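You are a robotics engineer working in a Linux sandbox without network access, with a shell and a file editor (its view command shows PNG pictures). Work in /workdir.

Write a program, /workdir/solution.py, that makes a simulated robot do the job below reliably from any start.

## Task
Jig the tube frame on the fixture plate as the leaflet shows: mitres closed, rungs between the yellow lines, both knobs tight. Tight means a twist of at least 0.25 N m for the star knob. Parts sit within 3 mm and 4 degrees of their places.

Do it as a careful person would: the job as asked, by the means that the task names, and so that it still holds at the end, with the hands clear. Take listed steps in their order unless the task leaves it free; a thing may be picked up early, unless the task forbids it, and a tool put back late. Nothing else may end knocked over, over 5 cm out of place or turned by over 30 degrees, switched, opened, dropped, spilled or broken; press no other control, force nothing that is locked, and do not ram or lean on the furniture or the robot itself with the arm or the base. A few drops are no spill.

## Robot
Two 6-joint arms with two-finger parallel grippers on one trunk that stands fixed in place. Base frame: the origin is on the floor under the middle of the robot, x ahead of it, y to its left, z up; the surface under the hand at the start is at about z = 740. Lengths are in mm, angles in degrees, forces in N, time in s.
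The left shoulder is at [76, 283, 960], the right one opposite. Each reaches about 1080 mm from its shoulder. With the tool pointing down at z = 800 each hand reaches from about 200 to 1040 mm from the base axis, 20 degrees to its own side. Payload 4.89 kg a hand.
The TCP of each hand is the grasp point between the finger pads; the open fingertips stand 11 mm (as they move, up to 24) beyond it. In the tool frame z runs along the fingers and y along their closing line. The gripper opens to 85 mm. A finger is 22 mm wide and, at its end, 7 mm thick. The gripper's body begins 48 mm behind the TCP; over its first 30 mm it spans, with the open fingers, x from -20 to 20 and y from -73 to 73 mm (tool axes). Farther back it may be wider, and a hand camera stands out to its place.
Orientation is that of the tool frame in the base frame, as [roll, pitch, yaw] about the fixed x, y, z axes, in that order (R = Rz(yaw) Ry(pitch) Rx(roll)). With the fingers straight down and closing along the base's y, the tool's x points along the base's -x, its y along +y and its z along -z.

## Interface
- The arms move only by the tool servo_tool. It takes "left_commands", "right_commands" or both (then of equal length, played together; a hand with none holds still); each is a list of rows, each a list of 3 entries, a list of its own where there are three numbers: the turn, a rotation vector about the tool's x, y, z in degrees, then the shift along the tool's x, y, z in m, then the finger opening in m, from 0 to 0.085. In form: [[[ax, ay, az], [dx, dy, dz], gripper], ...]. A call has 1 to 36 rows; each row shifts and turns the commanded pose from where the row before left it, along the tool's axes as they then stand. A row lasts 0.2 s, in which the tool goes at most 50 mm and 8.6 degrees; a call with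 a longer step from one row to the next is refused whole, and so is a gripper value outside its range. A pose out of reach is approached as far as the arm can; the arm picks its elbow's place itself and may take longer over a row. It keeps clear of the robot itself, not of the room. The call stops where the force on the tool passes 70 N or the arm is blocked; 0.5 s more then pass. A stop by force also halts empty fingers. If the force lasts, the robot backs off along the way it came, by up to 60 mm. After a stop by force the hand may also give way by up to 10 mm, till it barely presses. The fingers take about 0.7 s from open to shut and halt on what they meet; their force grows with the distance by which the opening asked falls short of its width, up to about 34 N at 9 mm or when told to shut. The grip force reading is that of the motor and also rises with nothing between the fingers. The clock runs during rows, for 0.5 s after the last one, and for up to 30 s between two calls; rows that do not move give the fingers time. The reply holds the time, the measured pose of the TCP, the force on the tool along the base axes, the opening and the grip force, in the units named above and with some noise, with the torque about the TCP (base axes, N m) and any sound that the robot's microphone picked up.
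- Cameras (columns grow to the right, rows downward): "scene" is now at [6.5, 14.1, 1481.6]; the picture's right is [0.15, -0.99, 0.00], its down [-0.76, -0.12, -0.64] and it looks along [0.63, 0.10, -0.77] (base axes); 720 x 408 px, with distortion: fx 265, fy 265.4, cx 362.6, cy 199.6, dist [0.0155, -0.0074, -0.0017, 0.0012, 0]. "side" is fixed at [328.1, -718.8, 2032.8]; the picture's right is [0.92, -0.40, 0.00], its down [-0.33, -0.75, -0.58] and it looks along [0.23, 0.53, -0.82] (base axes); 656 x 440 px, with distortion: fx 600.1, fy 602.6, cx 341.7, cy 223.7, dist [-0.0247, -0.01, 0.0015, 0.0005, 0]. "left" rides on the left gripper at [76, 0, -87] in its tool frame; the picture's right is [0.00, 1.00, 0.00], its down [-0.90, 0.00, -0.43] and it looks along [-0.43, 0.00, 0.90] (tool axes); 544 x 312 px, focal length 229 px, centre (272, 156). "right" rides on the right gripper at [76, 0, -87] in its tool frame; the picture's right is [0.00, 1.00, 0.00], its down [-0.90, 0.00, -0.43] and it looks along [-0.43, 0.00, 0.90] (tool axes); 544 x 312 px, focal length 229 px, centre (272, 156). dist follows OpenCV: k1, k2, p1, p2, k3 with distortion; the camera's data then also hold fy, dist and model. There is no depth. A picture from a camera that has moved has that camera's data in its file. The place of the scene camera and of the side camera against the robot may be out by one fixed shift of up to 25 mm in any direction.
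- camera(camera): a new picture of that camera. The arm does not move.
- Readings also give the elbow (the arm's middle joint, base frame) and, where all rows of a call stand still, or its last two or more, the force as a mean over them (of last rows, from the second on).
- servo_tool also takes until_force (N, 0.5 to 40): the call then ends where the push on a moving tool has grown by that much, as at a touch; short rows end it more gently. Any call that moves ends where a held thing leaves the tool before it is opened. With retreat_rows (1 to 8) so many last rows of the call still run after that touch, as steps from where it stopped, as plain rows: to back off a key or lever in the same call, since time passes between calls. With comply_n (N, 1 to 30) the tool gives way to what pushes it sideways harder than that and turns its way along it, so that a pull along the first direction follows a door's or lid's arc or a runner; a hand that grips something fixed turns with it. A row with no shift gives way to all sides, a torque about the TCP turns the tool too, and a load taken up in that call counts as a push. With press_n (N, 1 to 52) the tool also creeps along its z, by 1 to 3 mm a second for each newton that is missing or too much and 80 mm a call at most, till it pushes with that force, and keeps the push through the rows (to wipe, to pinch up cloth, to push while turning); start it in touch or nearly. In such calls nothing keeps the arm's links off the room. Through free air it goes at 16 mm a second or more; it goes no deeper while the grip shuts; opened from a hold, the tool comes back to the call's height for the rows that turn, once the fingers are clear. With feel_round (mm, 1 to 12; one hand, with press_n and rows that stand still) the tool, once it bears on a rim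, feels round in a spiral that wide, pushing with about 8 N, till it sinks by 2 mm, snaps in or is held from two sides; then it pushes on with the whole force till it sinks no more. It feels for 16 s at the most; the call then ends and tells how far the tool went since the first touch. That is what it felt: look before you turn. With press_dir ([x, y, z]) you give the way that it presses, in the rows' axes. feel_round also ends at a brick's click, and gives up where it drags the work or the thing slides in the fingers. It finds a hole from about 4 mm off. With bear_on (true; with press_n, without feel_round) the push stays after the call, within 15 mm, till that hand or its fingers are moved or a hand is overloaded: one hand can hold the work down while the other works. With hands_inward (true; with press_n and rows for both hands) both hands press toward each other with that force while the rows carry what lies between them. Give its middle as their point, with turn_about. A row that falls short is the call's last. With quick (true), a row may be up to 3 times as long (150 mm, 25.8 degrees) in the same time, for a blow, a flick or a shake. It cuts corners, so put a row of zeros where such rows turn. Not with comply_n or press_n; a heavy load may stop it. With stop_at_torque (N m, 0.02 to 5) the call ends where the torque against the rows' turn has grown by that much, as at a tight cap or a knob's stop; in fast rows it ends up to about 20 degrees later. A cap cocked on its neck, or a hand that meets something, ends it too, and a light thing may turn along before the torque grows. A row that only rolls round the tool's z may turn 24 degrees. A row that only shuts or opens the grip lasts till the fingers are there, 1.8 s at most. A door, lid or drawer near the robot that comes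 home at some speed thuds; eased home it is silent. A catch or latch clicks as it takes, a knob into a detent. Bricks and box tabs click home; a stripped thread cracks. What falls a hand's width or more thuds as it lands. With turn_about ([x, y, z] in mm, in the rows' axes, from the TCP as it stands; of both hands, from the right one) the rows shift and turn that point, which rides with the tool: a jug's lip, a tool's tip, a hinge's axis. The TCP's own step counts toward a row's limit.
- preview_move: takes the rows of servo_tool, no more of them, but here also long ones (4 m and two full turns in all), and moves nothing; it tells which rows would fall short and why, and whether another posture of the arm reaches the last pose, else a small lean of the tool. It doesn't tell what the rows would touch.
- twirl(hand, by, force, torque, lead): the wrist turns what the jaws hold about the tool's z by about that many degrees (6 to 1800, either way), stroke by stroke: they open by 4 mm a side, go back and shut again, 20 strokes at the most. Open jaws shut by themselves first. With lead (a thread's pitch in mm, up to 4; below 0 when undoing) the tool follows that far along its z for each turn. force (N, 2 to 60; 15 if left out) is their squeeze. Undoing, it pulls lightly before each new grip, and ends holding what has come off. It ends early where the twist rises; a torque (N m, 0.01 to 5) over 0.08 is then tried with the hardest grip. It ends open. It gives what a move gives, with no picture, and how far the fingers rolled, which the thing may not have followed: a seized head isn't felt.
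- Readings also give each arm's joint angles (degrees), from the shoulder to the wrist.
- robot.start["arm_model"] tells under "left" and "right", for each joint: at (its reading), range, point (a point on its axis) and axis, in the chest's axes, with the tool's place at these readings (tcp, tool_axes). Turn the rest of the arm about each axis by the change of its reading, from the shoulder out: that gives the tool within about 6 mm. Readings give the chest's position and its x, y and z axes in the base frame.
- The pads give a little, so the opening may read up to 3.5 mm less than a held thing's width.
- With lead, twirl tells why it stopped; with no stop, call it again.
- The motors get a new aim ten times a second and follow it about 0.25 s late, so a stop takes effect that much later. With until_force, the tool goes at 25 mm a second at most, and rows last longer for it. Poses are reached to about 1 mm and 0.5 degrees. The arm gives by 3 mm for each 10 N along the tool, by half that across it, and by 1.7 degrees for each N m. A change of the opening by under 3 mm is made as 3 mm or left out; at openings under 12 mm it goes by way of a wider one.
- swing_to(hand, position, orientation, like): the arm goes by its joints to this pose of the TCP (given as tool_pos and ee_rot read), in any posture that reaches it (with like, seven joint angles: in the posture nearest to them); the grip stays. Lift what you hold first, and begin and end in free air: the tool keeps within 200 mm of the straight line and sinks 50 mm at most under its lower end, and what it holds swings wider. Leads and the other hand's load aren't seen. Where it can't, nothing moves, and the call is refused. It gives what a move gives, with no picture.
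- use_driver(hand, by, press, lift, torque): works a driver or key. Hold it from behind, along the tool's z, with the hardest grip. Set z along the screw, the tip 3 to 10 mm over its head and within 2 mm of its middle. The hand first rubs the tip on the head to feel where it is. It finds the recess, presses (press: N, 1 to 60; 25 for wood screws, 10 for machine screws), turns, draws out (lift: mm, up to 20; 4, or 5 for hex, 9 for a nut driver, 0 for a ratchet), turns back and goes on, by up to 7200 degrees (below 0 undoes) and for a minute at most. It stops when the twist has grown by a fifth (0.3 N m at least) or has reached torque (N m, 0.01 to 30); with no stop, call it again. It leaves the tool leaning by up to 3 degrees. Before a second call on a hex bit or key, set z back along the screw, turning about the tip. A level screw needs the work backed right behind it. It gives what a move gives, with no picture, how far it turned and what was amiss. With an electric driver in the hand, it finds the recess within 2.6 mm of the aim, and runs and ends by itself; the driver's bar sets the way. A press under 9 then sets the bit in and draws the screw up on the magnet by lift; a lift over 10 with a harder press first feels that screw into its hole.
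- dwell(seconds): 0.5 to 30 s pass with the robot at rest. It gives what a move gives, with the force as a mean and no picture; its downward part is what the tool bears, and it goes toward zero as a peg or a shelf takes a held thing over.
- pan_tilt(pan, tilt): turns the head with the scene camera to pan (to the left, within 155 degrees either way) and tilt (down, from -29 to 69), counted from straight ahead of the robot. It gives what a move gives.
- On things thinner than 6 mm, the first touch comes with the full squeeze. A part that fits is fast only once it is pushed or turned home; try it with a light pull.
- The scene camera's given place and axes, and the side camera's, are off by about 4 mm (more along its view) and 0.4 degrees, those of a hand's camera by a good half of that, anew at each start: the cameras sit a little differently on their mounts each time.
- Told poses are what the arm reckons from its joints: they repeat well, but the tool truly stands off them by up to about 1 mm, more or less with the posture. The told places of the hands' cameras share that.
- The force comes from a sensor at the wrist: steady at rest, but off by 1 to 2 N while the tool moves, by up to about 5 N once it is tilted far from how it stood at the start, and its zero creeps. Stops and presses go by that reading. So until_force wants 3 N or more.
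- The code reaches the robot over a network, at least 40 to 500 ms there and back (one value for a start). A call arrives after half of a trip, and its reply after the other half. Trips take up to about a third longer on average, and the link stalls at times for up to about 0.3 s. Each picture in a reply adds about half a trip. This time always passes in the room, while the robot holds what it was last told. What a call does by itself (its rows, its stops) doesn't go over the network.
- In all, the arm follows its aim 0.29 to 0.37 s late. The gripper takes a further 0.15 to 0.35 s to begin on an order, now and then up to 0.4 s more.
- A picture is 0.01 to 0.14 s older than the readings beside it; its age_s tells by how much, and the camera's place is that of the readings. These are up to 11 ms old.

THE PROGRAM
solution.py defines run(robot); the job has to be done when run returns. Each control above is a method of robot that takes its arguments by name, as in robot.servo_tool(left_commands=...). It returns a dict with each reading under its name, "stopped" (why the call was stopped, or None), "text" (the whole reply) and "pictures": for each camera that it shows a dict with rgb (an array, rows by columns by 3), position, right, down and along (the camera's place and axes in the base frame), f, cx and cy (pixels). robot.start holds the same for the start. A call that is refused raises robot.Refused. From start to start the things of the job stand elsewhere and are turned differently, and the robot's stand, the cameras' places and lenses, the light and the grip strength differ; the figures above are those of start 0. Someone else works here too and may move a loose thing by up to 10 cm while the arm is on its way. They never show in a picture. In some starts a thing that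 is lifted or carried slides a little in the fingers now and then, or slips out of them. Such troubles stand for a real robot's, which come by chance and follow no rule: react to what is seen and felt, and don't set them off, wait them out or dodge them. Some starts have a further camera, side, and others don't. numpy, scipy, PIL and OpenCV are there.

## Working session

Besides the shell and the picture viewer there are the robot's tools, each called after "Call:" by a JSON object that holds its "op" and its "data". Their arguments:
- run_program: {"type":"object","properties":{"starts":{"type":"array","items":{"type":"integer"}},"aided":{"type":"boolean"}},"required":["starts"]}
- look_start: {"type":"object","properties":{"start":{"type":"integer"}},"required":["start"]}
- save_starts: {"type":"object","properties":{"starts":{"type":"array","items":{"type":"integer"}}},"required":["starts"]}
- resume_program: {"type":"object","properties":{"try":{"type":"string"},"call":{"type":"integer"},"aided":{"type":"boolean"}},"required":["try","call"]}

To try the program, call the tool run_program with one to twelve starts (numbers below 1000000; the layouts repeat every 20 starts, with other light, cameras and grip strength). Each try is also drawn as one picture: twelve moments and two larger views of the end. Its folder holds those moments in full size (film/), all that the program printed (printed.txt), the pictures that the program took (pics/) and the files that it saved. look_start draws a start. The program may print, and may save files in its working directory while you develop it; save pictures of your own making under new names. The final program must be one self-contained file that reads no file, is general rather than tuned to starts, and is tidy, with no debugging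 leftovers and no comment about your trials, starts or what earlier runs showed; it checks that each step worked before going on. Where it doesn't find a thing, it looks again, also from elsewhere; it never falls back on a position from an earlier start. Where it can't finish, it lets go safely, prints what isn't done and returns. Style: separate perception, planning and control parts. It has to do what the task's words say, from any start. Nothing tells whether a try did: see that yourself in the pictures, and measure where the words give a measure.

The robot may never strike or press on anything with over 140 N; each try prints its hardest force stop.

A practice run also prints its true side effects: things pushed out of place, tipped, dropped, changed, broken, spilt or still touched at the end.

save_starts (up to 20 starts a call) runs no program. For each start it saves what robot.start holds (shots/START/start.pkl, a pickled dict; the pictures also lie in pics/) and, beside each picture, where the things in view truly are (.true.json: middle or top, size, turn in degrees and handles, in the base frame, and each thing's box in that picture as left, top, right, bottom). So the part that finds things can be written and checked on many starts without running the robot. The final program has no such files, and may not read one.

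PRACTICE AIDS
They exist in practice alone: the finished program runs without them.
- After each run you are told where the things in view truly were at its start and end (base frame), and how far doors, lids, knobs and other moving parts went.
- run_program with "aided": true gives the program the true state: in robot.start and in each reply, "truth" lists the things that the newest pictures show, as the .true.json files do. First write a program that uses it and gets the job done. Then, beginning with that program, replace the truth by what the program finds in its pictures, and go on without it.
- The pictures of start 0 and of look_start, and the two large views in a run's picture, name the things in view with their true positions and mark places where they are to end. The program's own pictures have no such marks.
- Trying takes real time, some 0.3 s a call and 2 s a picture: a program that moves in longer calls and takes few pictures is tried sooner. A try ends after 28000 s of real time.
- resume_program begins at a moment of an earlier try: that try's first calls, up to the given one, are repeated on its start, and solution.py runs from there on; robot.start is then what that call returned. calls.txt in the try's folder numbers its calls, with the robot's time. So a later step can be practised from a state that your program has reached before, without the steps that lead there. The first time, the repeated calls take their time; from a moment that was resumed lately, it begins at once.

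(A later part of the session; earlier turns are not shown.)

```bash
cd /workdir && cat src/3_perception.py
```

```text
# =============================================================================
# Perception: pictures, finding things in them and measuring their poses
# =============================================================================

Fit = namedtuple("Fit", "pose support ends seen")
Matches = namedtuple("Matches", "points normals pixels offsets searched found")

ON_SURFACE = (30, 30, 0.05, 0.02, 0.02, 20)
IN_PLACE = (2, 2, 0.05, 0.02, 0.02, 10)
UNCONSTRAINED = (30, 30, 15, 15, 15, 20)
STEADY_IN_FINGERS = (1.5, 0.4, 0.7, 0.4, 1, 0.4)
SLID_IN_FINGERS = (8, 0.4, 5, 0.5, 6, 0.5)
ARM_ERROR = (0.8, 0.8, 0.8, 0.08, 0.08, 0.08)


def ramp(values, zero, one):
    return np.clip((values - zero) / (one - zero), 0, 1)


class View:
    """One picture with its camera, and maps of how much each pixel looks like each material."""

    def __init__(self, picture, tool=None, opening=85.0, wood=None):
        axes = np.stack([picture[name] for name in ("right", "down", "along")], axis=1)
        self.told_pose = shift(*picture["position"])
        self.told_pose[:3, :3] = Rotation.from_matrix(axes).as_matrix()
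        self.told_focal = np.array([picture["f"], picture.get("fy", picture["f"])], float)
        self.centre = np.array([picture["cx"], picture["cy"]]) - 0.5
        self.distortion = picture.get("dist")
        self.rgb, self.tool = np.asarray(picture["rgb"]), tool
        self.fingers = Solids() if tool is None else finger_solids(round(opening)).moved(tool)
        self.wood = self._wood_colour(wood)
        self.correct(np.zeros(7))

    def correct(self, mount):
        """Apply the camera's calibration: a twist of its mount and a change of focal length."""
        self.pose = self.told_pose @ twist_pose(mount[:6])
        self.focal = self.told_focal + mount[6]

    @property
    def eye(self):
        return self.pose[:3, 3]

    def project(self, points):
        local = (points - self.eye) @ self.pose[:3, :3]
        plane = local[:, :2] / np.maximum(local[:, 2:], 1.0)
        if self.distortion is not None:
            k1, k2, p1, p2, k3 = self.distortion
            x, y = np.clip(plane, -2, 2).T
            r2 = x * x + y * y
            scale = 1 + r2 * (k1 + r2 * (k2 + r2 * k3))
            plane = np.c_[x * scale + 2 * p1 * x * y + p2 * (r2 + 2 * x * x),
                          y * scale + p1 * (r2 + 2 * y * y) + 2 * p2 * x * y]
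        return plane * self.focal + self.centre

    def shows(self, points, border=4):
        pixels = self.project(points)
        limit = np.array(self.rgb.shape[1::-1]) - 1 - border
        ahead = (points - self.eye) @ self.pose[:3, 2] > 20
        return ahead & (pixels >= border).all(axis=1) & (pixels <= limit).all(axis=1)

    def rays(self, pixels):
        """A hand camera's lines of sight through the pixels."""
        return np.c_[(pixels - self.centre) / self.focal, np.ones(len(pixels))] @ self.pose[:3, :3].T

    def covered_by(self, solids):
        """A mask of a hand camera's pixels that look at the solids."""
        rows, columns = self.rgb.shape[:2]
        grid = np.stack(np.meshgrid(np.arange(0.5, columns, 2), np.arange(0.5, rows, 2)), -1)
        hit = solids.hide(self.eye, self.eye + 2000 * self.rays(grid.reshape(-1, 2))).reshape(grid.shape[:2])
        return hit.repeat(2, 0).repeat(2, 1)[:rows, :columns]

    def sample(self, image, pixels):
        where = [pixels[..., 1], pixels[..., 0]]
        if image.ndim == 2:
            return map_coordinates(image, where, order=1, mode="nearest")
        return np.stack([map_coordinates(image[..., c], where, order=1, mode="nearest") for c in range(3)], -1)

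    @cached_property
    def colour(self):
        return cv2.GaussianBlur(self.rgb.astype(np.float32), (0, 0), 0.6)

    @cached_property
    def paleness(self):
        """High on bare steel, lower on wood, paint and the plate."""
        red, blue = self.colour[..., 0], self.colour[..., 2]
        return np.minimum(red, blue) - 0.25 * red

    @cached_property
    def _logs(self):
        """Warmth (red over blue), redness (red over green) and brightness, as logarithms."""
        red, green, blue = np.moveaxis(np.log(cv2.GaussianBlur(self.rgb.astype(np.float32), (0, 0), 0.9) + 6), 2, 0)
        return np.stack([red - blue, red - green, (red + green + blue) / 3], -1)

    def _wood_colour(self, known):
        warmth, redness, brightness = np.moveaxis(self._logs, 2, 0)
        wood = (warmth > 0.35) & (warmth < 1.2) & (redness > 0.1) & (redness < 0.5) & (brightness > 4.0)
        if known is not None:
            wood &= np.abs(warmth - known[0]) < 0.15
        if wood.mean() < 0.1:
            return np.array([0.6, 0.22, 4.7]) if known is None else known
        return np.median(self._logs[wood], axis=0)

    @cached_property
    def tones(self):
        warmth, redness, brightness = np.moveaxis(self._logs - self.wood.astype(np.float32), 2, 0)
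        blue = ramp(warmth, -0.6, -1.0)
        grey = ramp(warmth, -0.08, -0.26) * (1 - blue)
        nearby = cv2.medianBlur(np.uint8(np.clip(brightness[::4, ::4] * 60 + 160, 0, 255)), 31)
        contrast = brightness - (cv2.resize(nearby, brightness.shape[::-1]).astype(np.float32) - 160) / 60
        return {"blue": blue,
                "red": ramp(redness, 0.25, 0.7),
                "steel": grey * ramp(brightness, -0.6, -0.3),
                "plate": grey * ramp(brightness, 0.25, -0.15),
                "paper": grey * ramp(brightness, 0.1, 0.35),
                "black": ramp(np.minimum(contrast, brightness + 0.2), -0.35, -0.8) * ramp(redness, 0.4, 0.2) * (1 - blue),
                "wood": ramp(np.abs(warmth - 0.05), 0.3, 0.15) * ramp(brightness, -0.9, -0.6)}


def edge_choice(view, shape, pose, coarse):
    """The edge samples to look for, those of them that have to show, and the directions that lead out of the part."""
    eye = apply(inverse(pose), view.eye)
    rays = eye - shape.points
    rays /= np.linalg.norm(rays, axis=1, keepdims=True)
    facing_a, facing_b = (shape.face_a * rays).sum(1), (shape.face_b * rays).sum(1)
    if shape.tone == "steel":
        up_a, up_b = shape.face_a @ pose[2, :3] > 0.72, shape.face_b @ pose[2, :3] > 0.72
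        on_top = (up_a != up_b) & (np.where(up_a, facing_a, facing_b) > 0.1)
        return on_top, on_top, np.where(up_a[:, None], shape.face_b, shape.face_a)
    silhouette, outward = facing_a * facing_b < 0, shape.face_a + shape.face_b
    if coarse:
        return silhouette & ~shape.is_peg, silhouette, outward
    pixels_deep = shape.depth * view.focal[0] / np.linalg.norm(eye - shape.points, axis=1)
    front = np.maximum(facing_a, facing_b)
    distinct = np.where(silhouette, front, np.minimum(facing_a, facing_b)) * pixels_deep > 3
    marks = shape.is_mark & (facing_a > 0.25)
    return distinct | marks, silhouette | marks, outward


def match_edges(view, shape, pose, others, reach, coarse):
    """Search across each visible edge sample, up to reach pixels, for the edge in the picture."""
    chosen, needed, outward = edge_choice(view, shape, pose, coarse)
    points = apply(pose, shape.points)
    chosen = chosen & view.shows(points)
    blockers = shape.solids.grown(-0.4).moved(pose) + others + view.fingers.grown(1.0)
    chosen[chosen] = ~blockers.hide(view.eye, points[chosen])
    points, outward = points[chosen], outward[chosen] @ pose[:3, :3].T
    pixels = view.project(points)
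    along = view.project(points + 0.1 * shape.tangents[chosen] @ pose[:3, :3].T) - pixels
    along /= np.linalg.norm(along, axis=1, keepdims=True) + 1e-12
    normals = along[:, ::-1] * (1, -1)
    normals *= np.where(((view.project(points + 0.1 * outward) - pixels) * normals).sum(1) < 0, -1, 1)[:, None]
    steps = np.arange(-reach - 1, reach + 1.01, 0.5)
    grid = (pixels[:, None, None] + steps[:, None, None] * normals[:, None, None]
            + np.array([-1, 0, 1])[:, None] * along[:, None, None])
    if coarse:
        profile = view.sample(view.tones[shape.tone], grid).mean(axis=2)
        slope, least = profile[:, :-2] - profile[:, 2:], 0.06
    elif shape.tone == "steel":
        profile = view.sample(view.paleness, grid).mean(axis=2)
        slope, least = profile[:, :-2] - profile[:, 2:], 2.0
    else:
        profile = view.sample(view.colour, grid).mean(axis=2)
        slope, least = np.linalg.norm(profile[:, :-2] - profile[:, 2:], axis=2), 4.0
    steps = steps[2:-2]
    before, here, after = slope[:, :-2], slope[:, 1:-1], slope[:, 2:]
    strength = np.where((here >= before) & (here >= after) & (here > least), here, 0)
    best = np.argmax(strength * np.exp(-0.8 * (steps / reach) ** 2), axis=1)
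    row = np.arange(len(best))
    found = strength[row, best] > 0
    before, here, after = before[row, best], here[row, best], after[row, best]
    offsets = steps[best] + 0.25 * (before - after) / np.minimum(before - 2 * here + after, -1e-6)
    numbers = np.flatnonzero(chosen)
    return Matches(shape.points[numbers[found]], normals[found], (pixels + offsets[:, None] * normals)[found],
                   offsets[found], numbers[needed[chosen]], numbers[found & needed[chosen] & (np.abs(offsets) < 1)])


def solve_pose(pose, prior, frame, spread, views, matches, scale):
    """Robust Gauss-Newton steps on the edge distances; spread weighs twists in frame from the prior pose."""
    stiffness = 1 / np.array(spread, float) ** 2
    for _ in range(3):
        hessian = np.diag(stiffness)
        gradient = stiffness * pose_twist(inverse(frame) @ pose @ inverse(prior) @ frame)
        for view, match in zip(views, matches):
            points = apply(pose, match.points)
            errors = ((view.project(points) - match.pixels) * match.normals).sum(1)
            local = (points - view.eye) @ view.pose[:3, :3]
            pull = match.normals * view.focal / local[:, 2:]
            pull = np.c_[pull, -(pull * local[:, :2]).sum(1) / local[:, 2]] @ view.pose[:3, :3].T @ frame[:3, :3]
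            rows = np.c_[pull, np.radians(np.cross(apply(inverse(frame), points), pull))]
            weights = 1 / (1 + (errors / scale) ** 2)
            hessian += rows.T @ (rows * weights[:, None])
            gradient += rows.T @ (errors * weights)
        pose = frame @ twist_pose(-np.linalg.solve(hessian, gradient)) @ inverse(frame) @ pose
    return pose


def fit_shape(shape, pose, views, others, spread, frame=None, coarse=(), fine=(2.5, 2, 2)):
    """Refine a pose on the edges in the views: first on the material's outline, then on fine edges."""
    frame = shift(*apply(pose, shape.middle)) if frame is None else frame
    prior = pose
    for reach, is_coarse in [(r, True) for r in coarse] + [(r, False) for r in fine]:
        matches = [match_edges(view, shape, pose, others, reach, is_coarse) for view in views]
        pose = solve_pose(pose, prior, frame, spread, views, matches, max(0.5, reach / 4))
    matches = [match_edges(view, shape, pose, others, 2, False) for view in views]
    searched = np.concatenate([match.searched for match in matches])
    tried, hits = Counter(shape.edge_ids[searched]), Counter(shape.edge_ids[np.concatenate([m.found for m in matches])])
    shares = {edge: hits[edge] / count for edge, count in tried.items() if count >= 4}
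    ends = [shares.get(edge, 0) for edge in set(shape.edge_ids[np.abs(shape.tangents[:, 0]) < 0.9])]
    return Fit(pose, float(np.mean(list(shares.values()) or [0])), max(ends), len(searched))


def refit(shape, pose, views, others, spread=ON_SURFACE):
    """The best fit near a pose, sought over short and over longer distances."""
    starts = [pose @ turn(Z, yaw) for yaw in ((0, 20, -20) if shape is KNOB else (0,))]
    fits = [fit_shape(shape, start, views, others, spread, coarse=coarse, fine=(3, 2, 2))
            for coarse in ((), (6, 3), (14, 8, 4)) for start in starts]
    best = max(fit.support for fit in fits)
    fit = next(fit for fit in fits if fit.support > best - 0.04)
    step = 360 / shape.turns
    return fit._replace(pose=fit.pose @ turn(Z, step * round(yaw_of(inverse(fit.pose) @ pose) / step)))


def is_sure(shape, fit):
    """Whether a fit stands on enough edges; a tube also needs an end, or it may lie anywhere along its line."""
    return fit.seen > 24 and fit.support > 0.6 and (shape.tone != "steel" or fit.ends > 0.5)


class TopMap:
    """The views' evidence for one material, projected onto a level plane."""

    def __init__(self, views, tone, height, centre, reach, hidden=Solids(), cell=2.0):
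        self.cell, self.origin = cell, np.asarray(centre[:2], float) - reach
        count = int(2 * reach / cell) + 1
        grid = np.mgrid[:count, :count][::-1].reshape(2, -1).T * cell + self.origin
        points = np.c_[grid, np.full(len(grid), height)]
        samples, lit = [], np.zeros(len(points), bool)
        for view in views:
            shown = np.flatnonzero(view.shows(points))
            samples.append((shown, view.sample(view.tones[tone], view.project(points[shown]))))
            lit[shown] |= samples[-1][1] > 0.2
        total, weight = np.zeros(len(points)), np.zeros(len(points))
        for view, (shown, values) in zip(views, samples):
            keep = lit[shown]
            keep[keep] = ~(hidden + view.fingers.grown(2.0)).hide(view.eye, points[shown[keep]])
            share = (300 / np.linalg.norm(points[shown[keep]] - view.eye, axis=1)) ** 4
            total[shown[keep]] += share * values[keep]
            weight[shown[keep]] += share
        self.value = (total / np.maximum(weight, 1e-12)).reshape(count, count).astype(np.float32)

    def _pixels(self, polygon, origin):
        return [np.int32(np.round((polygon - origin) / self.cell * 16))]

    def erase(self, polygon):
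        cv2.fillPoly(self.value, self._pixels(polygon, self.origin), 0, shift=4)

    def mean(self, polygon):
        mask = cv2.fillPoly(np.zeros(self.value.shape, np.uint8), self._pixels(polygon, self.origin), 1, shift=4)
        return float(self.value[mask > 0].mean()) if mask.any() else 0.0

    def peaks(self, polygon, yaws, count, least, surround=None, ring=8.0):
        """The best (score, x, y, yaw) for a polygon that is full of the material, with none around it."""
        rows, columns = np.nonzero(self.value > 0.3)
        if not len(rows):
            return []
        half = int((np.linalg.norm(polygon if surround is None else surround, axis=1).max() + ring) / self.cell) + 2
        top, left = max(rows.min() - 15, 0), max(columns.min() - 15, 0)
        value = self.value[top:rows.max() + 16, left:columns.max() + 16]
        best, best_yaw = np.zeros_like(value), np.zeros_like(value)
        blank, origin = np.zeros((2 * half + 1,) * 2, np.uint8), -half * self.cell
        disc = cv2.getStructuringElement(cv2.MORPH_ELLIPSE, (2 * int(ring / self.cell) + 1,) * 2)
        for yaw in yaws:
            spin = turn(Z, yaw)[:2, :2].T
            inside = cv2.fillPoly(blank.copy(), self._pixels(polygon @ spin, origin), 1, shift=4)
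            outer = (cv2.dilate(inside, disc) if surround is None
                     else cv2.fillPoly(inside.copy(), self._pixels(surround @ spin, origin), 1, shift=4))
            kernel = inside / inside.sum() - (outer - inside) / (outer - inside).sum()
            score = cv2.filter2D(value, -1, kernel.astype(np.float32), borderType=cv2.BORDER_CONSTANT)
            best_yaw[score > best] = yaw
            best = np.maximum(best, score)
        rows, columns = np.nonzero((best == cv2.dilate(best, np.ones((9, 9)))) & (best > least))
        found = [(float(best[r, c]), *(self.origin + self.cell * np.array([c + left, r + top])), float(best_yaw[r, c]))
                 for r, c in zip(rows, columns)]
        return sorted(found, reverse=True)[:count]


def footprint(shape, pose):
    return apply(pose, np.c_[shape.outline, np.zeros(len(shape.outline))])[:, :2]


def find_upright(shape, views, surface, centre, reach, others, count):
    """Up to count things of this shape that stand on the surface within reach of the centre."""
    height = surface + shape.height
    top = TopMap(views, shape.tone, height, centre, reach + shape.radius, others.grown(0.5))
    yaws = np.arange(0, 360 / shape.turns, np.clip(np.degrees(5 / shape.radius), 2, 10))
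    middle, fits = shape.middle[:2], []
    for _, x, y, yaw in top.peaks(shape.outline - middle, yaws, count + 4, 0.22):
        pose = flat_pose(x, y, height, yaw) @ shift(*-middle)
        if top.mean(footprint(shape, pose)) < 0.4:
            continue
        fit = fit_shape(shape, pose, views, others, ON_SURFACE, coarse=(8, 5, 3))
        if is_sure(shape, fit) and top.mean(footprint(shape, fit.pose)) > 0.45:
            fits.append(fit)
            top.erase(footprint(shape, fit.pose))
    return sorted(fits, key=lambda fit: -fit.support)[:count]


def guess_plate(views, centre, reach):
    """The plate's rough pose from its dark rectangle, or None."""
    top = TopMap(views, "plate", TABLE_Z + PLATE.height, centre, reach, cell=5.0)
    peaks = top.peaks(PLATE.outline, np.arange(-90, 90, 2), 1, 0.35, ring=20)
    return flat_pose(*peaks[0][1:3], TABLE_Z + PLATE.height, peaks[0][3]) if peaks else None


def measure_plate(views, centre):
    """The plate's pose from close views, or None."""
    guess = guess_plate(views, centre, 330)
    if guess is None:
        return None
    fit = fit_shape(PLATE, guess, views, Solids(), (30, 30, 5, 0.5, 0.5, 10), coarse=(8, 4), fine=(5, 3, 2))
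    return flat_pose(*fit.pose[:2, 3], guess[2, 3], yaw_of(fit.pose)) if is_sure(PLATE, fit) else None


def register_plate(view, plate, others, spread=ARM_ERROR, fine=(3, 2, 2)):
    """The plate's pose as this one picture has it."""
    return fit_shape(PLATE, plate, [view], others + STUD_SOLIDS.grown(1.0).moved(plate), spread, view.pose, fine=fine)


def calibrate(views, plate):
    """A hand camera's mount and the plate's pose, from pictures of the plate at several hand turns."""
    studs = STUD_SOLIDS.grown(1.0).moved(plate)
    seen = [register_plate(view, plate, Solids(), (4, 4, 4, 0.5, 0.5, 0.5), (8, 5, 3, 2)).pose for view in views]
    matches = [match_edges(view, PLATE, pose, studs, 2, False) for view, pose in zip(views, seen)]

    def errors(values):
        pose = plate @ flat_pose(*values[7:])
        distances = []
        for view, match in zip(views, matches):
            view.correct(values[:7])
            distances.append(((view.project(apply(pose, match.points)) - match.pixels) * match.normals).sum(1))
        distances = np.concatenate(distances)
        distances /= (1 + (distances / 0.6) ** 2) ** 0.25
        return np.r_[distances, values / (3, 3, 3, 0.4, 0.4, 0.4, 0.7, 30, 30, 0.5, 10)]

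    values = least_squares(errors, np.zeros(11), x_scale="jac").x
    for view in views:
        view.correct(values[:7])
    return values[:7], plate @ flat_pose(*values[7:])


def find_leaflet(views, plate):
    """The pose of the middle of the leaflet's foot, its x pointing away from the plate; or None."""
    top = TopMap(views, "paper", TABLE_Z + 2, apply(plate, (280, 0, 0)), 420, PLATE.solids.moved(plate), cell=3.0)
    yaws = yaw_of(plate) + np.arange(-25, 25.1, 1.0)
    peaks = top.peaks(rectangle(5, 210) + (5, 0), yaws, 1, 0.3, surround=rectangle(12, 225) - (2, 0))
    return flat_pose(*peaks[0][1:3], TABLE_Z, peaks[0][3]) if peaks else None


def fit_held(shape, in_hand, view):
    """The held part's pose in this picture; it may have slid or swung between the pads."""
    pose, pads = view.tool @ in_hand, view.tool @ shift(z=14)
    steady = fit_shape(shape, pose, [view], Solids(), STEADY_IN_FINGERS, pads, fine=(3, 2, 2))
    slid = fit_shape(shape, pose, [view], Solids(), SLID_IN_FINGERS, pads, coarse=(14, 8, 4), fine=(3, 2, 2))
    return slid if slid.support > steady.support + 0.08 else steady


class Evidence:
    """What the hand cameras' views show of one material, beyond the known parts that are made of it."""

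    def __init__(self, views, tone, known):
        self.views = views
        self.maps = [np.where(view.covered_by((known + view.fingers).grown(2.0)), np.nan,
                              cv2.GaussianBlur(view.tones[tone], (0, 0), 1.5)) for view in views]

    def at(self, points):
        """How well the views agree that the material is at each point."""
        total, count = np.zeros(len(points)), np.full(len(points), 0.4)
        for view, image in zip(self.views, self.maps):
            shown = np.flatnonzero(view.shows(points, 0))
            columns, rows = np.round(view.project(points[shown])).astype(int).T
            values = image[rows, columns]
            total[shown] += np.nan_to_num(values)
            count[shown] += ~np.isnan(values)
        return np.where(points[:, 2] > TABLE_Z - 2, (total + 0.1) / count, 0)

    def seeds(self, centre, reach, count, random):
        """The points within reach of the centre where the material most likely is."""
        points = [np.empty((0, 3))]
        for view, image in zip(self.views, self.maps):
            pixels = np.argwhere(image > 0.5)[:, ::-1]
            rays = view.rays(pixels[random.integers(len(pixels), size=6000)] if len(pixels) else pixels)
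            heights = TABLE_Z + random.uniform(5, 90, len(rays))
            points.append(view.eye + rays * ((heights - view.eye[2]) / np.minimum(rays[:, 2], -0.05))[:, None])
        points = np.vstack(points)
        points = points[np.linalg.norm((points - centre)[:, :2], axis=1) < reach]
        return points[np.argsort(-self.at(points) - random.uniform(0, 0.3, len(points)))[:count]]


def rough_poses(shape, evidence, centre, reach, count):
    """Distinct poses that fill the shape with its material, by a random search from many seeds."""
    random = np.random.default_rng(0)
    middles = evidence.seeds(centre, reach, 500, random)
    if not len(middles):
        return []
    probes = np.vstack([surface_points(piece, 6.0) for piece in shape.body])
    level = shape.tone == "steel"
    if level:
        probes = probes[probes[:, 2] == 0]
    probes = probes[random.permutation(len(probes))[:70]] - shape.middle
    turns = Rotation.from_quat(random.normal(size=(len(middles), 4)) * ((0, 0, 1, 1) if level else 1))

    def score(middles, turns):
        axes = turns.as_matrix()
        points = middles[:, None] + probes @ axes.transpose(0, 2, 1)
        return evidence.at(points.reshape(-1, 3)).reshape(len(middles), -1).mean(1) * (axes[:, 2, 2] > 0.72 if level else 1)

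    scores = score(middles, turns)
    for size in np.geomspace(0.5 * shape.radius, 1.0, 110):
        moved = middles + random.normal(size=middles.shape) * size * random.uniform(0, 0.7, (len(middles), 1))
        swing = random.normal(size=middles.shape) * size / shape.radius * random.uniform(0, 1.5, (len(middles), 1))
        turned = Rotation.from_rotvec(swing) * turns
        new = score(moved, turned)
        better = new > scores
        middles[better], scores[better] = moved[better], new[better]
        turns = Rotation.from_quat(np.where(better[:, None], turned.as_quat(), turns.as_quat()))
    poses = []
    for i in np.argsort(-scores):
        pose = shift(*middles[i]) @ turn(turns[i].as_rotvec(degrees=True), 1.0) @ shift(*-shape.middle)
        if len(poses) < count and all(np.abs(apply(pose, shape.corners) - apply(other, shape.corners)).max() > 9
                                      for other in poses):
            poses.append(pose)
    return poses


def find_fallen(shape, bench, views, centre, reach):
    """The best fit for a part that may lie any way up, on the table or on other things; or None."""
    alike = sum((part.solids for part in bench.parts if part.shape.tone == shape.tone), Solids())
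    others, fits = bench.solids(), []
    lyings = [np.eye(4)]
    if shape in (LONG, SHORT):
        lyings = [rolled(shape, roll) for roll in (0, 90, 270)] + [turn(Z, 180)]
    for pose in rough_poses(shape, Evidence(views, shape.tone, alike), centre, reach, 24 // len(lyings)):
        for lying in lyings:
            fit = fit_shape(shape, pose @ lying, views, others, UNCONSTRAINED, coarse=(6, 4, 3), fine=(3, 2, 2, 2))
            skin = apply(fit.pose, shape.skin)
            gap = min(others.distance(skin).min(), skin[:, 2].min() - TABLE_Z)
            print("       try", apply(fit.pose, shape.middle).round(), "tilt %.0f gap %.1f" % (tilt_of(fit.pose), gap), "s%.2f w%.2f n%d" % fit[1:]) if VERBOSE else 0  # DBG
            if is_sure(shape, fit) and abs(gap) < 4:
                fits.append(fit)
    fit = max(fits, key=lambda fit: fit.support, default=None)
    if fit and shape is BAR and tilt_of(fit.pose) > 90:
        return fit._replace(pose=fit.pose @ rolled(BAR, 180))
    return fit


def tie_to_plate(bench, view):
    """Correct the view's place so that the plate, if it shows, stands where the bench has it."""
    fit = register_plate(view, bench.plate, bench.solids_of_parts().grown(1.0))
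    if is_sure(PLATE, fit) and fit.seen > 80:
        view.pose = bench.plate @ inverse(fit.pose) @ view.pose


def fit_known(bench, part, views):
    """A known part's fit; on the plate, the edges that butt against its neighbours are left out."""
    if part.on_table or tilt_of(part.pose) > 5:
        return refit(part.shape, part.pose, views, bench.solids(part))
    return refit(part.shape, part.pose, views, bench.solids_of_parts(part).grown(2.5), IN_PLACE)


def find_missing_parts(bench, views, centre, reach, fallen=True):
    """Add to the bench the missing parts that the views show within reach of the centre."""
    for shape in filter(bench.missing, PART_SHAPES):
        fits = find_upright(shape, views, TABLE_Z, centre, reach, bench.solids(), bench.missing(shape))
        print("  found", shape.name, [(apply(f.pose, shape.middle)[:2].round(), round(f.support, 2)) for f in fits])  # DBG
        if fallen and (not fits or fits[0].support < 0.9):
            fit = find_fallen(shape, bench, views, centre, reach)
            if fit: print("  fallen", shape.name, apply(fit.pose, shape.middle).round(1), "tilt %.1f" % tilt_of(fit.pose), "s%.2f w%.2f n%d" % fit[1:])  # DBG
            if fit and (not fits or fit.support > fits[0].support + 0.04):
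                fits = [fit]
        bench.parts += [Part(shape, fit.pose) for fit in fits]


def update_bench(bench, views, centre, reach):
    """Measure anew the parts that the views show, and look for those that have gone.

    A seated part that can't be made out keeps its place unless it turns up elsewhere.
    """
    for view in views:
        tie_to_plate(bench, view)
    gone = []
    for part in bench.parts:
        if np.linalg.norm((part.middle - centre)[:2]) < reach + part.shape.radius:
            fit = fit_known(bench, part, views)
            print("     check", part.shape.name, part.middle.round(), pose_twist(inverse(part.pose) @ fit.pose), "s%.2f w%.2f n%d" % fit[1:])  # DBG
            if fit.seen > 24 and fit.support < (0.45 if part.place else 0.7):
                gone.append(part)
            elif fit.seen > 60:
                part.pose = fit.pose
                if part.place and not bench.fills(part.pose, part.place, leeway=1.3):
                    part.place = None
    bench.parts = [part for part in bench.parts if part not in gone]
    find_missing_parts(bench, views, centre, reach)
    bench.note_seated()
    for part in gone:
        if bench.missing(part.shape) and any(place is part.place for place in bench.open_places()):
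            bench.parts.append(part)
VERBOSE = False  # DBG
```

```bash
cd /workdir && cat src/4_planning.py src/5_control.py
```

```text
# =============================================================================
# Planning: reach, clearance, grasps and routes
# =============================================================================

Grip = namedtuple("Grip", "width depth steepest seating other")
Grasp = namedtuple("Grasp", "tool held width opening cost seats")
Leg = namedtuple("Leg", "part hand grasp target place cost")
Drag = namedtuple("Drag", "part hand tool offset cost")


def from_either_end(*offsets):
    return [(sign * offset, 0, yaw) for offset in offsets for sign, yaw in ((-1, 0), (1, 180))]


# Holds are (x, y, yaw) on the part, best first. From a seating hold the camera sees the part's holes, or looks
# straight down on its end.
GRIPS = {
    STOP: Grip(24, 17, 24, [(28, 0, 0), (0, 28, 90), (34, 0, 0), (0, 34, 90)],
               [(30, 0, 180), (0, 30, 270), (42, 0, 0), (0, 42, 90), (42, 0, 180), (0, 42, 270)]),
    LONG: Grip(25, 20, 0, from_either_end(66), from_either_end(0, 30, -30, -60)),
    SHORT: Grip(25, 14, 0, from_either_end(-4), from_either_end(22, -22, 42, -42)),
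    RUNG: Grip(25, 16, 0, from_either_end(-19), from_either_end(0, 20, 40, -40)),
    BAR: Grip(26, 10, 16, from_either_end(5, 18), from_either_end(-15, 35, -35, 55)),
    KNOB: Grip(39, 15, 0, [(0, 0, yaw) for yaw in range(0, 360, 30)], [])}

# Ways into the fit, as (x, y, z, tilt) of the part's underside from its place. A long tube or a rung goes in with
# one end first and is pushed toward that end, which makes room for the other. A short tube slides in from
# outside over the stops, so that its mitres centre it.
WAYS_IN = {
    STOP: [(0, 0, 14, 0)],
    LONG: [(-3, -3, 32, 2), (-3, -3, 20, 2), (0.6, -3, 20, 2), (0.6, -3, 13, 0), (0, -3, 13, 0)],
    SHORT: [(0, 4, 30, 0), (0, 4, 22.5, 0), (0, -0.3, 22.5, 0)],
    RUNG: [(-3, 0, 34, 4.5), (-3, 0, 25, 4.5), (0.8, 0, 25, 4.5), (0.8, 0, 19, 0), (0, 0, 19, 0)],
    BAR: [(0, 0, 25, 0)],
    KNOB: [(0, 0, 13, 0)]}

# How far across its place a tube is pushed once it is down: a long one out against the stops, a short one in,
# which closes its mitres.
SNUG = {LONG: 4.0, SHORT: -1.2}

# How a fallen part can be set down on its way back to upright. The first ones end upright: a tube or bar that lay
# on its side is let go so far over that it tips the rest of the way.
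TIPPING, ON_SIDE = [turn(X, 33), turn(X, -33)], [turn(X, 90), turn(X, -90)]
RESTS = {STOP: ([np.eye(4)], [turn(X, 90), turn(Y, -90)]), KNOB: ([np.eye(4)], ON_SIDE[:1]),
         LONG: (TIPPING, ON_SIDE), SHORT: (TIPPING, ON_SIDE), BAR: (TIPPING, ON_SIDE), RUNG: ([], [])}

LOOK_HEIGHT = 75.0
STEEPEST_LEAN = 60.0
FARTHEST_ACROSS = 300.0
CARRY_GAP = 14.0
CARRY_DROOP = 0.1


class Kinematics:
    """Reach and wrist roll of one arm, from the joint model that the robot gives."""

    def __init__(self, start, hand):
        model = start["arm_model"][hand]
        points, axes = np.array(model["point"]), np.array(model["axis"])
        across = unit(axes[1])
        self.base = points[0] + start["chest position"]
        self.span = sum(np.linalg.norm(np.cross(points[b] - points[a], across)) for a, b in ((1, 3), (3, 4)))
        self.offset = (points[5] - points[0]) @ across
        self.link = abs((points[6] - points[5]) @ axes[5])
        self.tool = abs((np.array(model["tcp"]) - points[5]) @ axes[6])

    def wrist(self, pose):
        """The wrist's distance from the shoulder, the angle of the last joint and the height of the forearm's end."""
        wrist = pose[:3, 3] - self.tool * pose[:3, 2] - self.base
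        bearing = np.arctan2(wrist[1], wrist[0]) - np.arcsin(np.clip(self.offset / np.hypot(*wrist[:2]), -1, 1))
        across = np.array([-np.sin(bearing), np.cos(bearing), 0])
        axis = unit(np.cross(pose[:3, 2], across))
        return (np.linalg.norm(wrist - self.link * axis - self.offset * across),
                np.degrees(np.arctan2(axis @ pose[:3, 1], -axis @ pose[:3, 0])),
                self.base[2] + wrist[2] - self.link * axis[2] - TABLE_Z)

    def slack(self, pose):
        """How far the pose is from the arm's limits, in mm of stretch; negative out of reach."""
        stretch, roll, height = self.wrist(pose)
        return min(stretch - 230, self.span - 7 - stretch, 2 * (170 - abs(roll)), 2 * (height - 130))

    def within_reach(self, pose):
        """The pose, drawn toward the shoulder as far as that is needed."""
        while self.wrist(pose)[0] > self.span - 9:
            pose = shift(*(5 * unit((self.base - pose[:3, 3]) * (1, 1, 0.2)))) @ pose
        return pose

    def line(self, start, goal, step, angle=8.2):
        """Poses on a straight line that swing about the vertical the way the wrist allows."""
        change = goal[:3, :3] @ start[:3, :3].T
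        swing = np.degrees(np.arctan2(change[1, 0] - change[0, 1], change[0, 0] + change[1, 1]))
        lean = Rotation.from_matrix(turn(Z, -swing)[:3, :3] @ change).as_rotvec(degrees=True)
        travel = goal[:3, 3] - start[:3, 3]

        def at(share):
            pose = turn(Z, share * swing) @ turn(lean, share) @ start
            pose[:3, 3] = start[:3, 3] + share * travel
            return pose

        rolls = [self.wrist(at(share))[1] for share in np.linspace(0, 1, 5)]
        if np.abs(np.diff(rolls)).max() > 180:
            swing -= np.copysign(360, swing)
        count = int(max(np.linalg.norm(travel) / step, np.hypot(swing, np.linalg.norm(lean)) / angle)) + 1
        return [at(share) for share in np.arange(1, count + 1) / count]


@lru_cache(maxsize=None)
def grasps_of(shape):
    """The ways to grip a part, cheapest first. Poses are the tool's in the part's frame."""
    grip, grasps = GRIPS[shape], []
    for rank, (x, y, yaw) in enumerate(grip.seating + grip.other):
        for pitch in (0, 8, -8, 16, 24, 32, 40):
            depth = grip.depth - 11 * abs(np.sin(np.radians(pitch)))
            lead = 0.35 * depth * np.tan(np.radians(pitch))
            tip = apply(flat_pose(x, y, -depth, yaw), (lead, 0, 0))
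            held = hand_pose(tip, yaw, pitch) @ shift(z=-tip_reach(grip.width))
            own = shape.solids.distance(apply(held, hand_skin(grip.width + 8))).min()
            if own < 2.5:
                continue
            seats = rank < len(grip.seating) and abs(pitch) <= grip.steepest
            for roll in (0, 5, -5, 10, -10):
                lift = 22 * abs(np.sin(np.radians(roll)))
                tool = hand_pose(tip + lift * Z, yaw, pitch, roll) @ shift(z=-tip_reach(grip.width))
                for spare, price in ((18, 0), (12, 1), (7, 3)):
                    cost = rank // 2 * (shape is not KNOB) + abs(pitch) / 5 + abs(roll) * grip.depth / 20 + price
                    grasps.append(Grasp(tool, held, grip.width, grip.width + spare, cost, seats and not roll))
    return sorted(grasps, key=lambda grasp: grasp.cost)


@lru_cache(maxsize=None)
def turning_grasps_of(shape):
    """The ways to grip a part that lies on its side or its back."""
    grip = GRIPS[shape]
    if shape in (STOP, KNOB):
        width = grip.width
        holds = grip.seating if shape is KNOB else [(x, y, yaw + end) for x, y, yaw in
                                                    ((32, 0, 0), (0, 32, 90), (48, 0, 0), (0, 48, 90)) for end in (0, 180)]
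        tips = [hand_pose((x, y, -shape.depth / 2), yaw, pitch) @ shift(z=beyond)
                for x, y, yaw in holds for pitch in range(-180, 180, 15) for beyond in (6, -2)]
    else:
        width, half = shape.depth, shape.outline[:, 1].max()
        tips = [rolled(shape, roll) @ hand_pose((x, y, half - width / 2 - 8), yaw)
                for roll in (90, -90) for x, y, yaw in from_either_end(0, 25, -25)]
    tools = [tip @ shift(z=-tip_reach(width)) for tip in tips]
    return [Grasp(tool, tool, width, width + spare, price, False) for tool in tools
            if shape.solids.distance(apply(tool, hand_skin(width + 8))).min() > 2.5
            for spare, price in ((18, 0), (10, 2))]


def backed_off(tool):
    """The pose from which the hand looks at what it grips with the tool's pose."""
    return raised(tool @ shift(z=-30), LOOK_HEIGHT - 30)


def way_in(shape, target):
    """The part's poses on its way into the fit."""
    underside = shift(z=-shape.height)
    return [target @ shift(x, y, z) @ underside @ turn(Y, tilt) @ inverse(underside) for x, y, z, tilt in WAYS_IN[shape]]


def fingertips_on(point, yaw, pitch):
    """The tool pose that sets the lowest edge of the shut fingertips on the point."""
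    return hand_pose(point, yaw, pitch) @ shift(-11 * np.sign(pitch), 0, -tip_reach(0))


def carried_skin(shape, in_hand):
    """Points on a held part in the tool frame, with room for its ends to droop."""
    lever = np.linalg.norm(shape.skin[:, :2] - inverse(in_hand)[:2, 3], axis=1)
    return apply(in_hand, np.vstack([shape.skin, shape.skin - np.outer(CARRY_DROOP * lever, Z)]))


class Planner:
    """Chooses parts, hands, grasps and routes."""

    def __init__(self, bench, kinematics):
        self.bench, self.kinematics = bench, kinematics
        self.failures = Counter()

    def note_failure(self, leg):
        self.failures[leg.part.shape, leg.hand, leg.grasp.held.tobytes()] += 1

    def strain(self, hand, tool):
        """A price for working near the arm's limits; None where the tool can't come down on this pose."""
        if tilt_of(tool) < 180 - STEEPEST_LEAN or SIDE[hand] * tool[1, 3] < -FARTHEST_ACROSS:
            return None
        slack = min(self.kinematics[hand].slack(pose) for pose in (tool, backed_off(tool)))
        return None if slack < 0 else 3 * np.exp(-slack / 15)

    def has_room(self, tool, openings, part, margin):
        points = np.vstack([apply(tool, hand_skin(opening)) for opening in openings])
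        return points[:, 2].min() > TABLE_Z + 0.8 and self.bench.clearance(points, part) > margin

    def picks(self, part, pose, grasps):
        """Each (cost, hand, grasp) that can take the part at this pose, with one opening for each hold."""
        taken = set()
        for grasp in grasps:
            if id(grasp.tool) in taken:
                continue
            tool = pose @ grasp.tool
            strains = {hand: self.strain(hand, tool) for hand in HANDS}
            if any(strain is not None for strain in strains.values()):
                if self.has_room(tool, (grasp.opening, grasp.width), part, 3.0):
                    taken.add(id(grasp.tool))
                    for hand, strain in strains.items():
                        if strain is not None:
                            failures = self.failures[part.shape, hand, grasp.held.tobytes()]
                            yield grasp.cost + strain + 2 * failures, hand, grasp

    def put_cost(self, part, hand, tool, width):
        """The price of letting the part go with the tool at this pose; None where that can't be done."""
        strain = self.strain(hand, tool)
        return strain if strain is not None and self.has_room(tool, (width + 8,), part, 1.5) else None

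    def can_seat(self, leg, in_hand):
        """Whether the part can still be seated as it lies in the fingers; a knob has to turn about the tool's axis."""
        if leg.part.shape is KNOB:
            middle = apply(in_hand, KNOB.middle)
            if np.hypot(*middle[:2]) > 2.5 or tilt_of(in_hand @ leg.grasp.held) > 3:
                return False
        return self.put_cost(leg.part, leg.hand, leg.target @ inverse(in_hand), leg.grasp.width) is not None

    def direct(self, part, pose, place):
        """The best leg that takes the part from this pose to its place, or None."""
        best = None
        for cost, hand, grasp in self.picks(part, pose, [grasp for grasp in grasps_of(part.shape) if grasp.seats]):
            if best and grasp.cost >= best.cost:
                break
            for target in self.bench.targets(place):
                extra = self.put_cost(part, hand, target @ grasp.held, grasp.width)
                if extra is not None and (best is None or cost + extra < best.cost):
                    best = Leg(part, hand, grasp, target, place, cost + extra)
        return best

    def free_spots(self, part, rest=np.eye(4)):
        """Poses for the part on the free table before the plate, nearest to the middle first."""
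        shape = part.shape
        lying = rest @ shift(*-shape.middle)
        height = TABLE_Z - apply(lying, shape.corners)[:, 2].min()
        for y in (0, -90, 90, -180, 180, -270, 270):
            for yaw in np.arange(0, 360 / (shape.turns if tilt_of(rest) == 0 else 1), 30):
                pose = flat_pose(self.bench.plate[0, 3] - 215, y, height, yaw) @ lying
                if self.bench.clearance(apply(pose, shape.skin), part) > 22:
                    yield pose

    def staged(self, part, place):
        """The best leg that sets the part down where a second leg can take it to its place, or None."""
        picks = sorted(self.picks(part, part.pose, grasps_of(part.shape)), key=lambda pick: pick[0])
        best, tried = None, 0
        for spot in self.free_spots(part) if picks else ():
            onward = self.direct(part, spot, place)
            for cost, hand, grasp in picks if onward else ():
                if best and cost + onward.cost >= best.cost:
                    break
                extra = self.put_cost(part, hand, spot @ grasp.held, grasp.width)
                if extra is not None and (best is None or cost + extra + onward.cost < best.cost):
                    best = Leg(part, hand, grasp, spot, None, cost + extra + onward.cost)
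            tried += best is not None
            if tried > 8:
                break
        return best

    def righting(self, part):
        """The first of the fewest legs that stand a fallen part upright again, or None."""
        grasps = turning_grasps_of(part.shape)

        def lean(pose, grasp):
            return (180 - tilt_of(pose @ grasp.tool)) ** 2 / 300

        def spots(rests):
            for spot in [spot for rest in rests for spot in islice(self.free_spots(part, rest), 12)]:
                picks = self.picks(part, raised(spot, 3 * (rests is TIPPING)), grasps)
                yield spot, {(hand, id(grasp.tool)): cost + lean(spot, grasp) for cost, hand, grasp in picks}

        picks = list(self.picks(part, part.pose, grasps))
        if not picks:
            return None
        upright, between = RESTS[part.shape]
        goals, halfway = list(spots(upright)), None
        for _ in range(3):
            legs = [Leg(part, hand, grasp, spot, None, cost + lean(part.pose, grasp) + costs[hand, id(grasp.tool)])
                    for spot, costs in goals for cost, hand, grasp in picks if (hand, id(grasp.tool)) in costs]
            if legs:
                return min(legs, key=lambda leg: leg.cost)
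            halfway = halfway or list(spots(between))
            goals = [(spot, costs) for spot, costs in halfway if any(costs.keys() & other for _, other in goals)]
        return None

    def resting_spot(self, part, hand, in_hand, width):
        """A free spot where the hand can set down what it holds, or None."""
        return next((spot for spot in self.free_spots(part)
                     if self.put_cost(part, hand, raised(spot, 8) @ inverse(in_hand), width) is not None), None)

    def drag(self, part):
        """A slide under the fingertips that brings the part to where it can be gripped, or None."""
        skin = apply(part.pose, part.shape.skin)
        room = min(self.bench.clearance(skin, part) - 1, 8)
        grasps = grasps_of(part.shape) if tilt_of(part.pose) < 45 else turning_grasps_of(part.shape)
        top = skin[np.argmin(np.linalg.norm(skin - (part.middle + 40 * Z), axis=1))]
        tools = [fingertips_on(top, yaw, pitch) for pitch in (0, 16, 32, 40) for yaw in (0, 45, -45, 90, -90)]
        for distance, yaw in product((40, 80, 120, 180), yaw_of(part.pose) + np.arange(0, 360, 45)):
            moves = [shift(*step * heading(yaw)) for step in range(0, distance + 1, 20)]
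            if any(self.bench.clearance(apply(move, skin), part) < room for move in moves[1:]):
                continue
            if not self.bench.is_inside(apply(moves[-1], part.middle)):
                continue
            if not any(cost < 8 for cost, _, _ in self.picks(part, moves[-1] @ part.pose, grasps)):
                continue
            for tool, hand in product(tools, HANDS):
                if all(self.strain(hand, move @ tool) is not None and self.has_room(move @ tool, (0,), part, 3.0)
                       for move in moves):
                    return Drag(part, hand, tool, distance * heading(yaw), distance)
        return None

    def next_step(self, place):
        """The next leg or drag toward filling the place, or None. A fallen part is cleared first."""
        loose = self.bench.loose(place.shape)
        plans = (lambda part: self.direct(part, part.pose, place), lambda part: self.staged(part, place))
        for parts, more in (([part for part in loose if not part.on_table], (self.righting, self.drag)), (loose, ())):
            for plan in plans + more:
                steps = [step for step in map(plan, parts) if step]
                if steps:
                    return min(steps, key=lambda step: step.cost)
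        return next(filter(None, map(self.drag, loose)), None)

    def lift_needed(self, pose, points, floor, part):
        """How far the pose has to be raised to keep the points over the floor and clear of all things."""
        points = apply(pose, points)
        lift = max(0.0, floor - points[:, 2].min())
        while (lack := CARRY_GAP - self.bench.clearance(points + lift * Z, part)) > 0:
            lift += max(lack, 4.0)
        return lift

    def route(self, hand, start, goal, opening, part=None, in_hand=None):
        """Waypoints that keep just clear of the things below, so that a slip ends in a short fall; or None."""
        kinematics, points = self.kinematics[hand], hand_skin(round(opening))
        floor = TABLE_Z + 60
        if part is not None:
            skin = carried_skin(part.shape, in_hand)
            points, floor = np.vstack([points, skin]), TABLE_Z + 22 - 0.7 * CARRY_DROOP * part.shape.radius
        routes = []
        for detour in (0, 90, 200):
            drawn = [shift(*(detour * unit((kinematics.base - pose[:3, 3]) * (1, 1, 0)))) @ pose for pose in (start, goal)]
            corners = [start, *drawn, goal] if detour else [start, goal]
            poses = [start] + [pose for a, b in zip(corners, corners[1:]) for pose in kinematics.line(a, b, 22)]
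            lifts = np.array([self.lift_needed(pose, points, floor, part) for pose in poses])
            apart = np.abs(np.subtract.outer(np.arange(len(poses)), np.arange(len(poses))))
            lifts = (lifts - 12 * np.maximum(apart - 1, 0)).max(axis=1)
            poses = [kinematics.within_reach(raised(pose, lift)) for pose, lift in zip(poses, lifts)]
            if all(kinematics.slack(pose) > -4 and self.bench.clearance(apply(pose, points), part) > CARRY_GAP / 2
                   for pose in poses[1:]):
                routes.append((lifts.max() + detour / 4, poses + [goal]))
                if lifts.max() < 110:
                    break
        return min(routes, key=lambda route: route[0])[1] if routes else None


# =============================================================================
# Control: one arm with its gripper and camera
# =============================================================================

MAX_ROWS = 36
FULL_OPENING = 85.0
KNOB_TORQUE = 0.45
KNOB_LEAD = 1.5


class Trouble(Exception):
    """A step didn't work out; the job looks again and tries anew."""


class Arm:
    """Moves one arm by absolute poses, and keeps its latest readings and what it holds."""

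    def __init__(self, robot, hand):
        self.robot, self.hand = robot, hand
        self.kinematics = Kinematics(robot.start, hand)
        self.mount, self.wood = np.zeros(7), None
        self.part = self.in_hand = self.grip_width = None
        self.opening = FULL_OPENING
        self._read(robot.start)
        self.command = self.pose

    def _read(self, reply):
        self.pose = shift(*reply[self.hand + "_tool_pos"])
        self.pose[:3, :3] = Rotation.from_euler("xyz", reply[self.hand + "_ee_rot"], degrees=True).as_matrix()
        self.width, self.stopped = reply[self.hand + "_width"], reply["stopped"]
        self.force, self.torque, self.text = np.array(reply[self.hand + "_force"]), np.array(reply[self.hand + "_wrist_torque"]), reply["text"]  # DBG
        if self.stopped:
            self.command = self.pose
        if self.part:
            self.part.pose = self.pose @ self.in_hand
            if "left the tool" in (self.stopped or "") or self.width < self.grip_width - 7:
                name, self.part = self.part.shape.name, None
                raise Trouble(f"the {name} has left the fingers")

    def play(self, poses, **guard):
        """Send one row for each pose. Returns whether the guard ended them; any other stop is a trouble."""
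        for first in range(0, len(poses), MAX_ROWS):
            rows, command = [], self.command
            for pose in poses[first:first + MAX_ROWS]:
                twist = pose_twist(inverse(command) @ pose).round(5)
                rows.append([twist[3:].tolist(), (twist[:3] / 1000).tolist(), self.opening / 1000])
                command = pose
            reply = self.robot.servo_tool(**{self.hand + "_commands": rows}, **guard)
            self.command = command
            self._read(reply)
            if self.stopped and not guard:
                raise Trouble(self.stopped)
            if self.stopped:
                return True
        return False

    def move(self, *goals, step=45.0, rest=0, **guard):
        """Go through the goals on straight lines, then stand still for some rows."""
        poses = [self.command]
        for goal in goals:
            poses += self.kinematics.line(poses[-1], goal, step)
        return self.play(poses[1:] + poses[-1:] * rest, **guard)

    def arrive(self, *goals, step=45.0):
        """Go through the goals and see that the last one is reached."""
        self.move(*goals, step=step, rest=1)
        error = pose_twist(inverse(self.pose) @ goals[-1])
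        if np.linalg.norm(error[:3]) > 6 or np.linalg.norm(error[3:]) > 3:
            print("    short", error)  # DBG
            self.command = self.pose
            raise Trouble("the arm has fallen short")

    def settle(self, goal):
        """Go to the goal, then take out the error that the readings show, in the arm's smallest steps."""
        self.move(goal, step=20, rest=1)
        for _ in range(2):
            along = np.round((goal - self.pose)[:3, 3] * 0.95)
            about = np.round(pose_twist(goal @ inverse(self.pose))[3:] * 1.7) / 2
            if along.any() or about.any():
                point = self.command[:3, 3]
                self.move(shift(*(point + along)) @ turn(about, 1.0) @ shift(*-point) @ self.command, rest=1)
        print("    settle", (goal - self.pose)[:3, 3], pose_twist(goal @ inverse(self.pose))[3:])  # DBG

    def push(self, offset, force, step=4.0):
        """Shift by the offset until the force is met. Returns whether it was met."""
        return self.move(shift(*offset) @ self.command, step=step, until_force=force)

    def feel_for_hole(self):
        """Feel round under a light push; then turn the held part back to how it stood."""
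        before = self.part.pose
        self.play([self.command] * 2, press_n=8, feel_round=2)
        self.command = self.pose
        self.move(shift(*(self.part.pose - before)[:3, 3]) @ before @ inverse(self.in_hand), until_force=12)

    def wipe(self, offset, force):
        """Shift by the offset while pressing straight down."""
        down = inverse(self.command)[:3, :3] @ -Z
        self.move(shift(*offset) @ self.command, step=6, press_n=force, press_dir=down.tolist())
        self.command = self.pose

    def rise(self, height):
        self.move(self.kinematics.within_reach(raised(self.command, height)), rest=1)

    def set_opening(self, opening):
        self.opening = opening
        self.play([self.command])

    def release(self):
        """Open the fingers a little and draw them back from the part."""
        self.part = None
        self.set_opening(self.grip_width + 9)
        self.move(self.command @ shift(z=-30), self.kinematics.within_reach(backed_off(self.command)), rest=1)

    def screw_down(self):
        """Turn the knob between the fingers. Returns whether the twist has reached the tightening torque."""
        self.part = None
        for _ in range(5):
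            self._read(self.robot.twirl(hand=self.hand, by=1800, lead=KNOB_LEAD, torque=KNOB_TORQUE))
            self.command, self.opening = self.pose, self.width
            print('    twirl', self.pose[:3, 3], self.text.split('fingers rolled')[-1].replace('\n', ' '))  # DBG
            if self.stopped:
                return "torque asked" in self.stopped
        return False

    def look(self):
        reply = self.robot.camera(camera=self.hand)
        if self.hand + "_tool_pos" in reply:
            self._read(reply)
        view = View(reply["pictures"][self.hand], self.pose, self.width, self.wood)
        view.correct(self.mount)
        self.wood = view.wood
        return view
```

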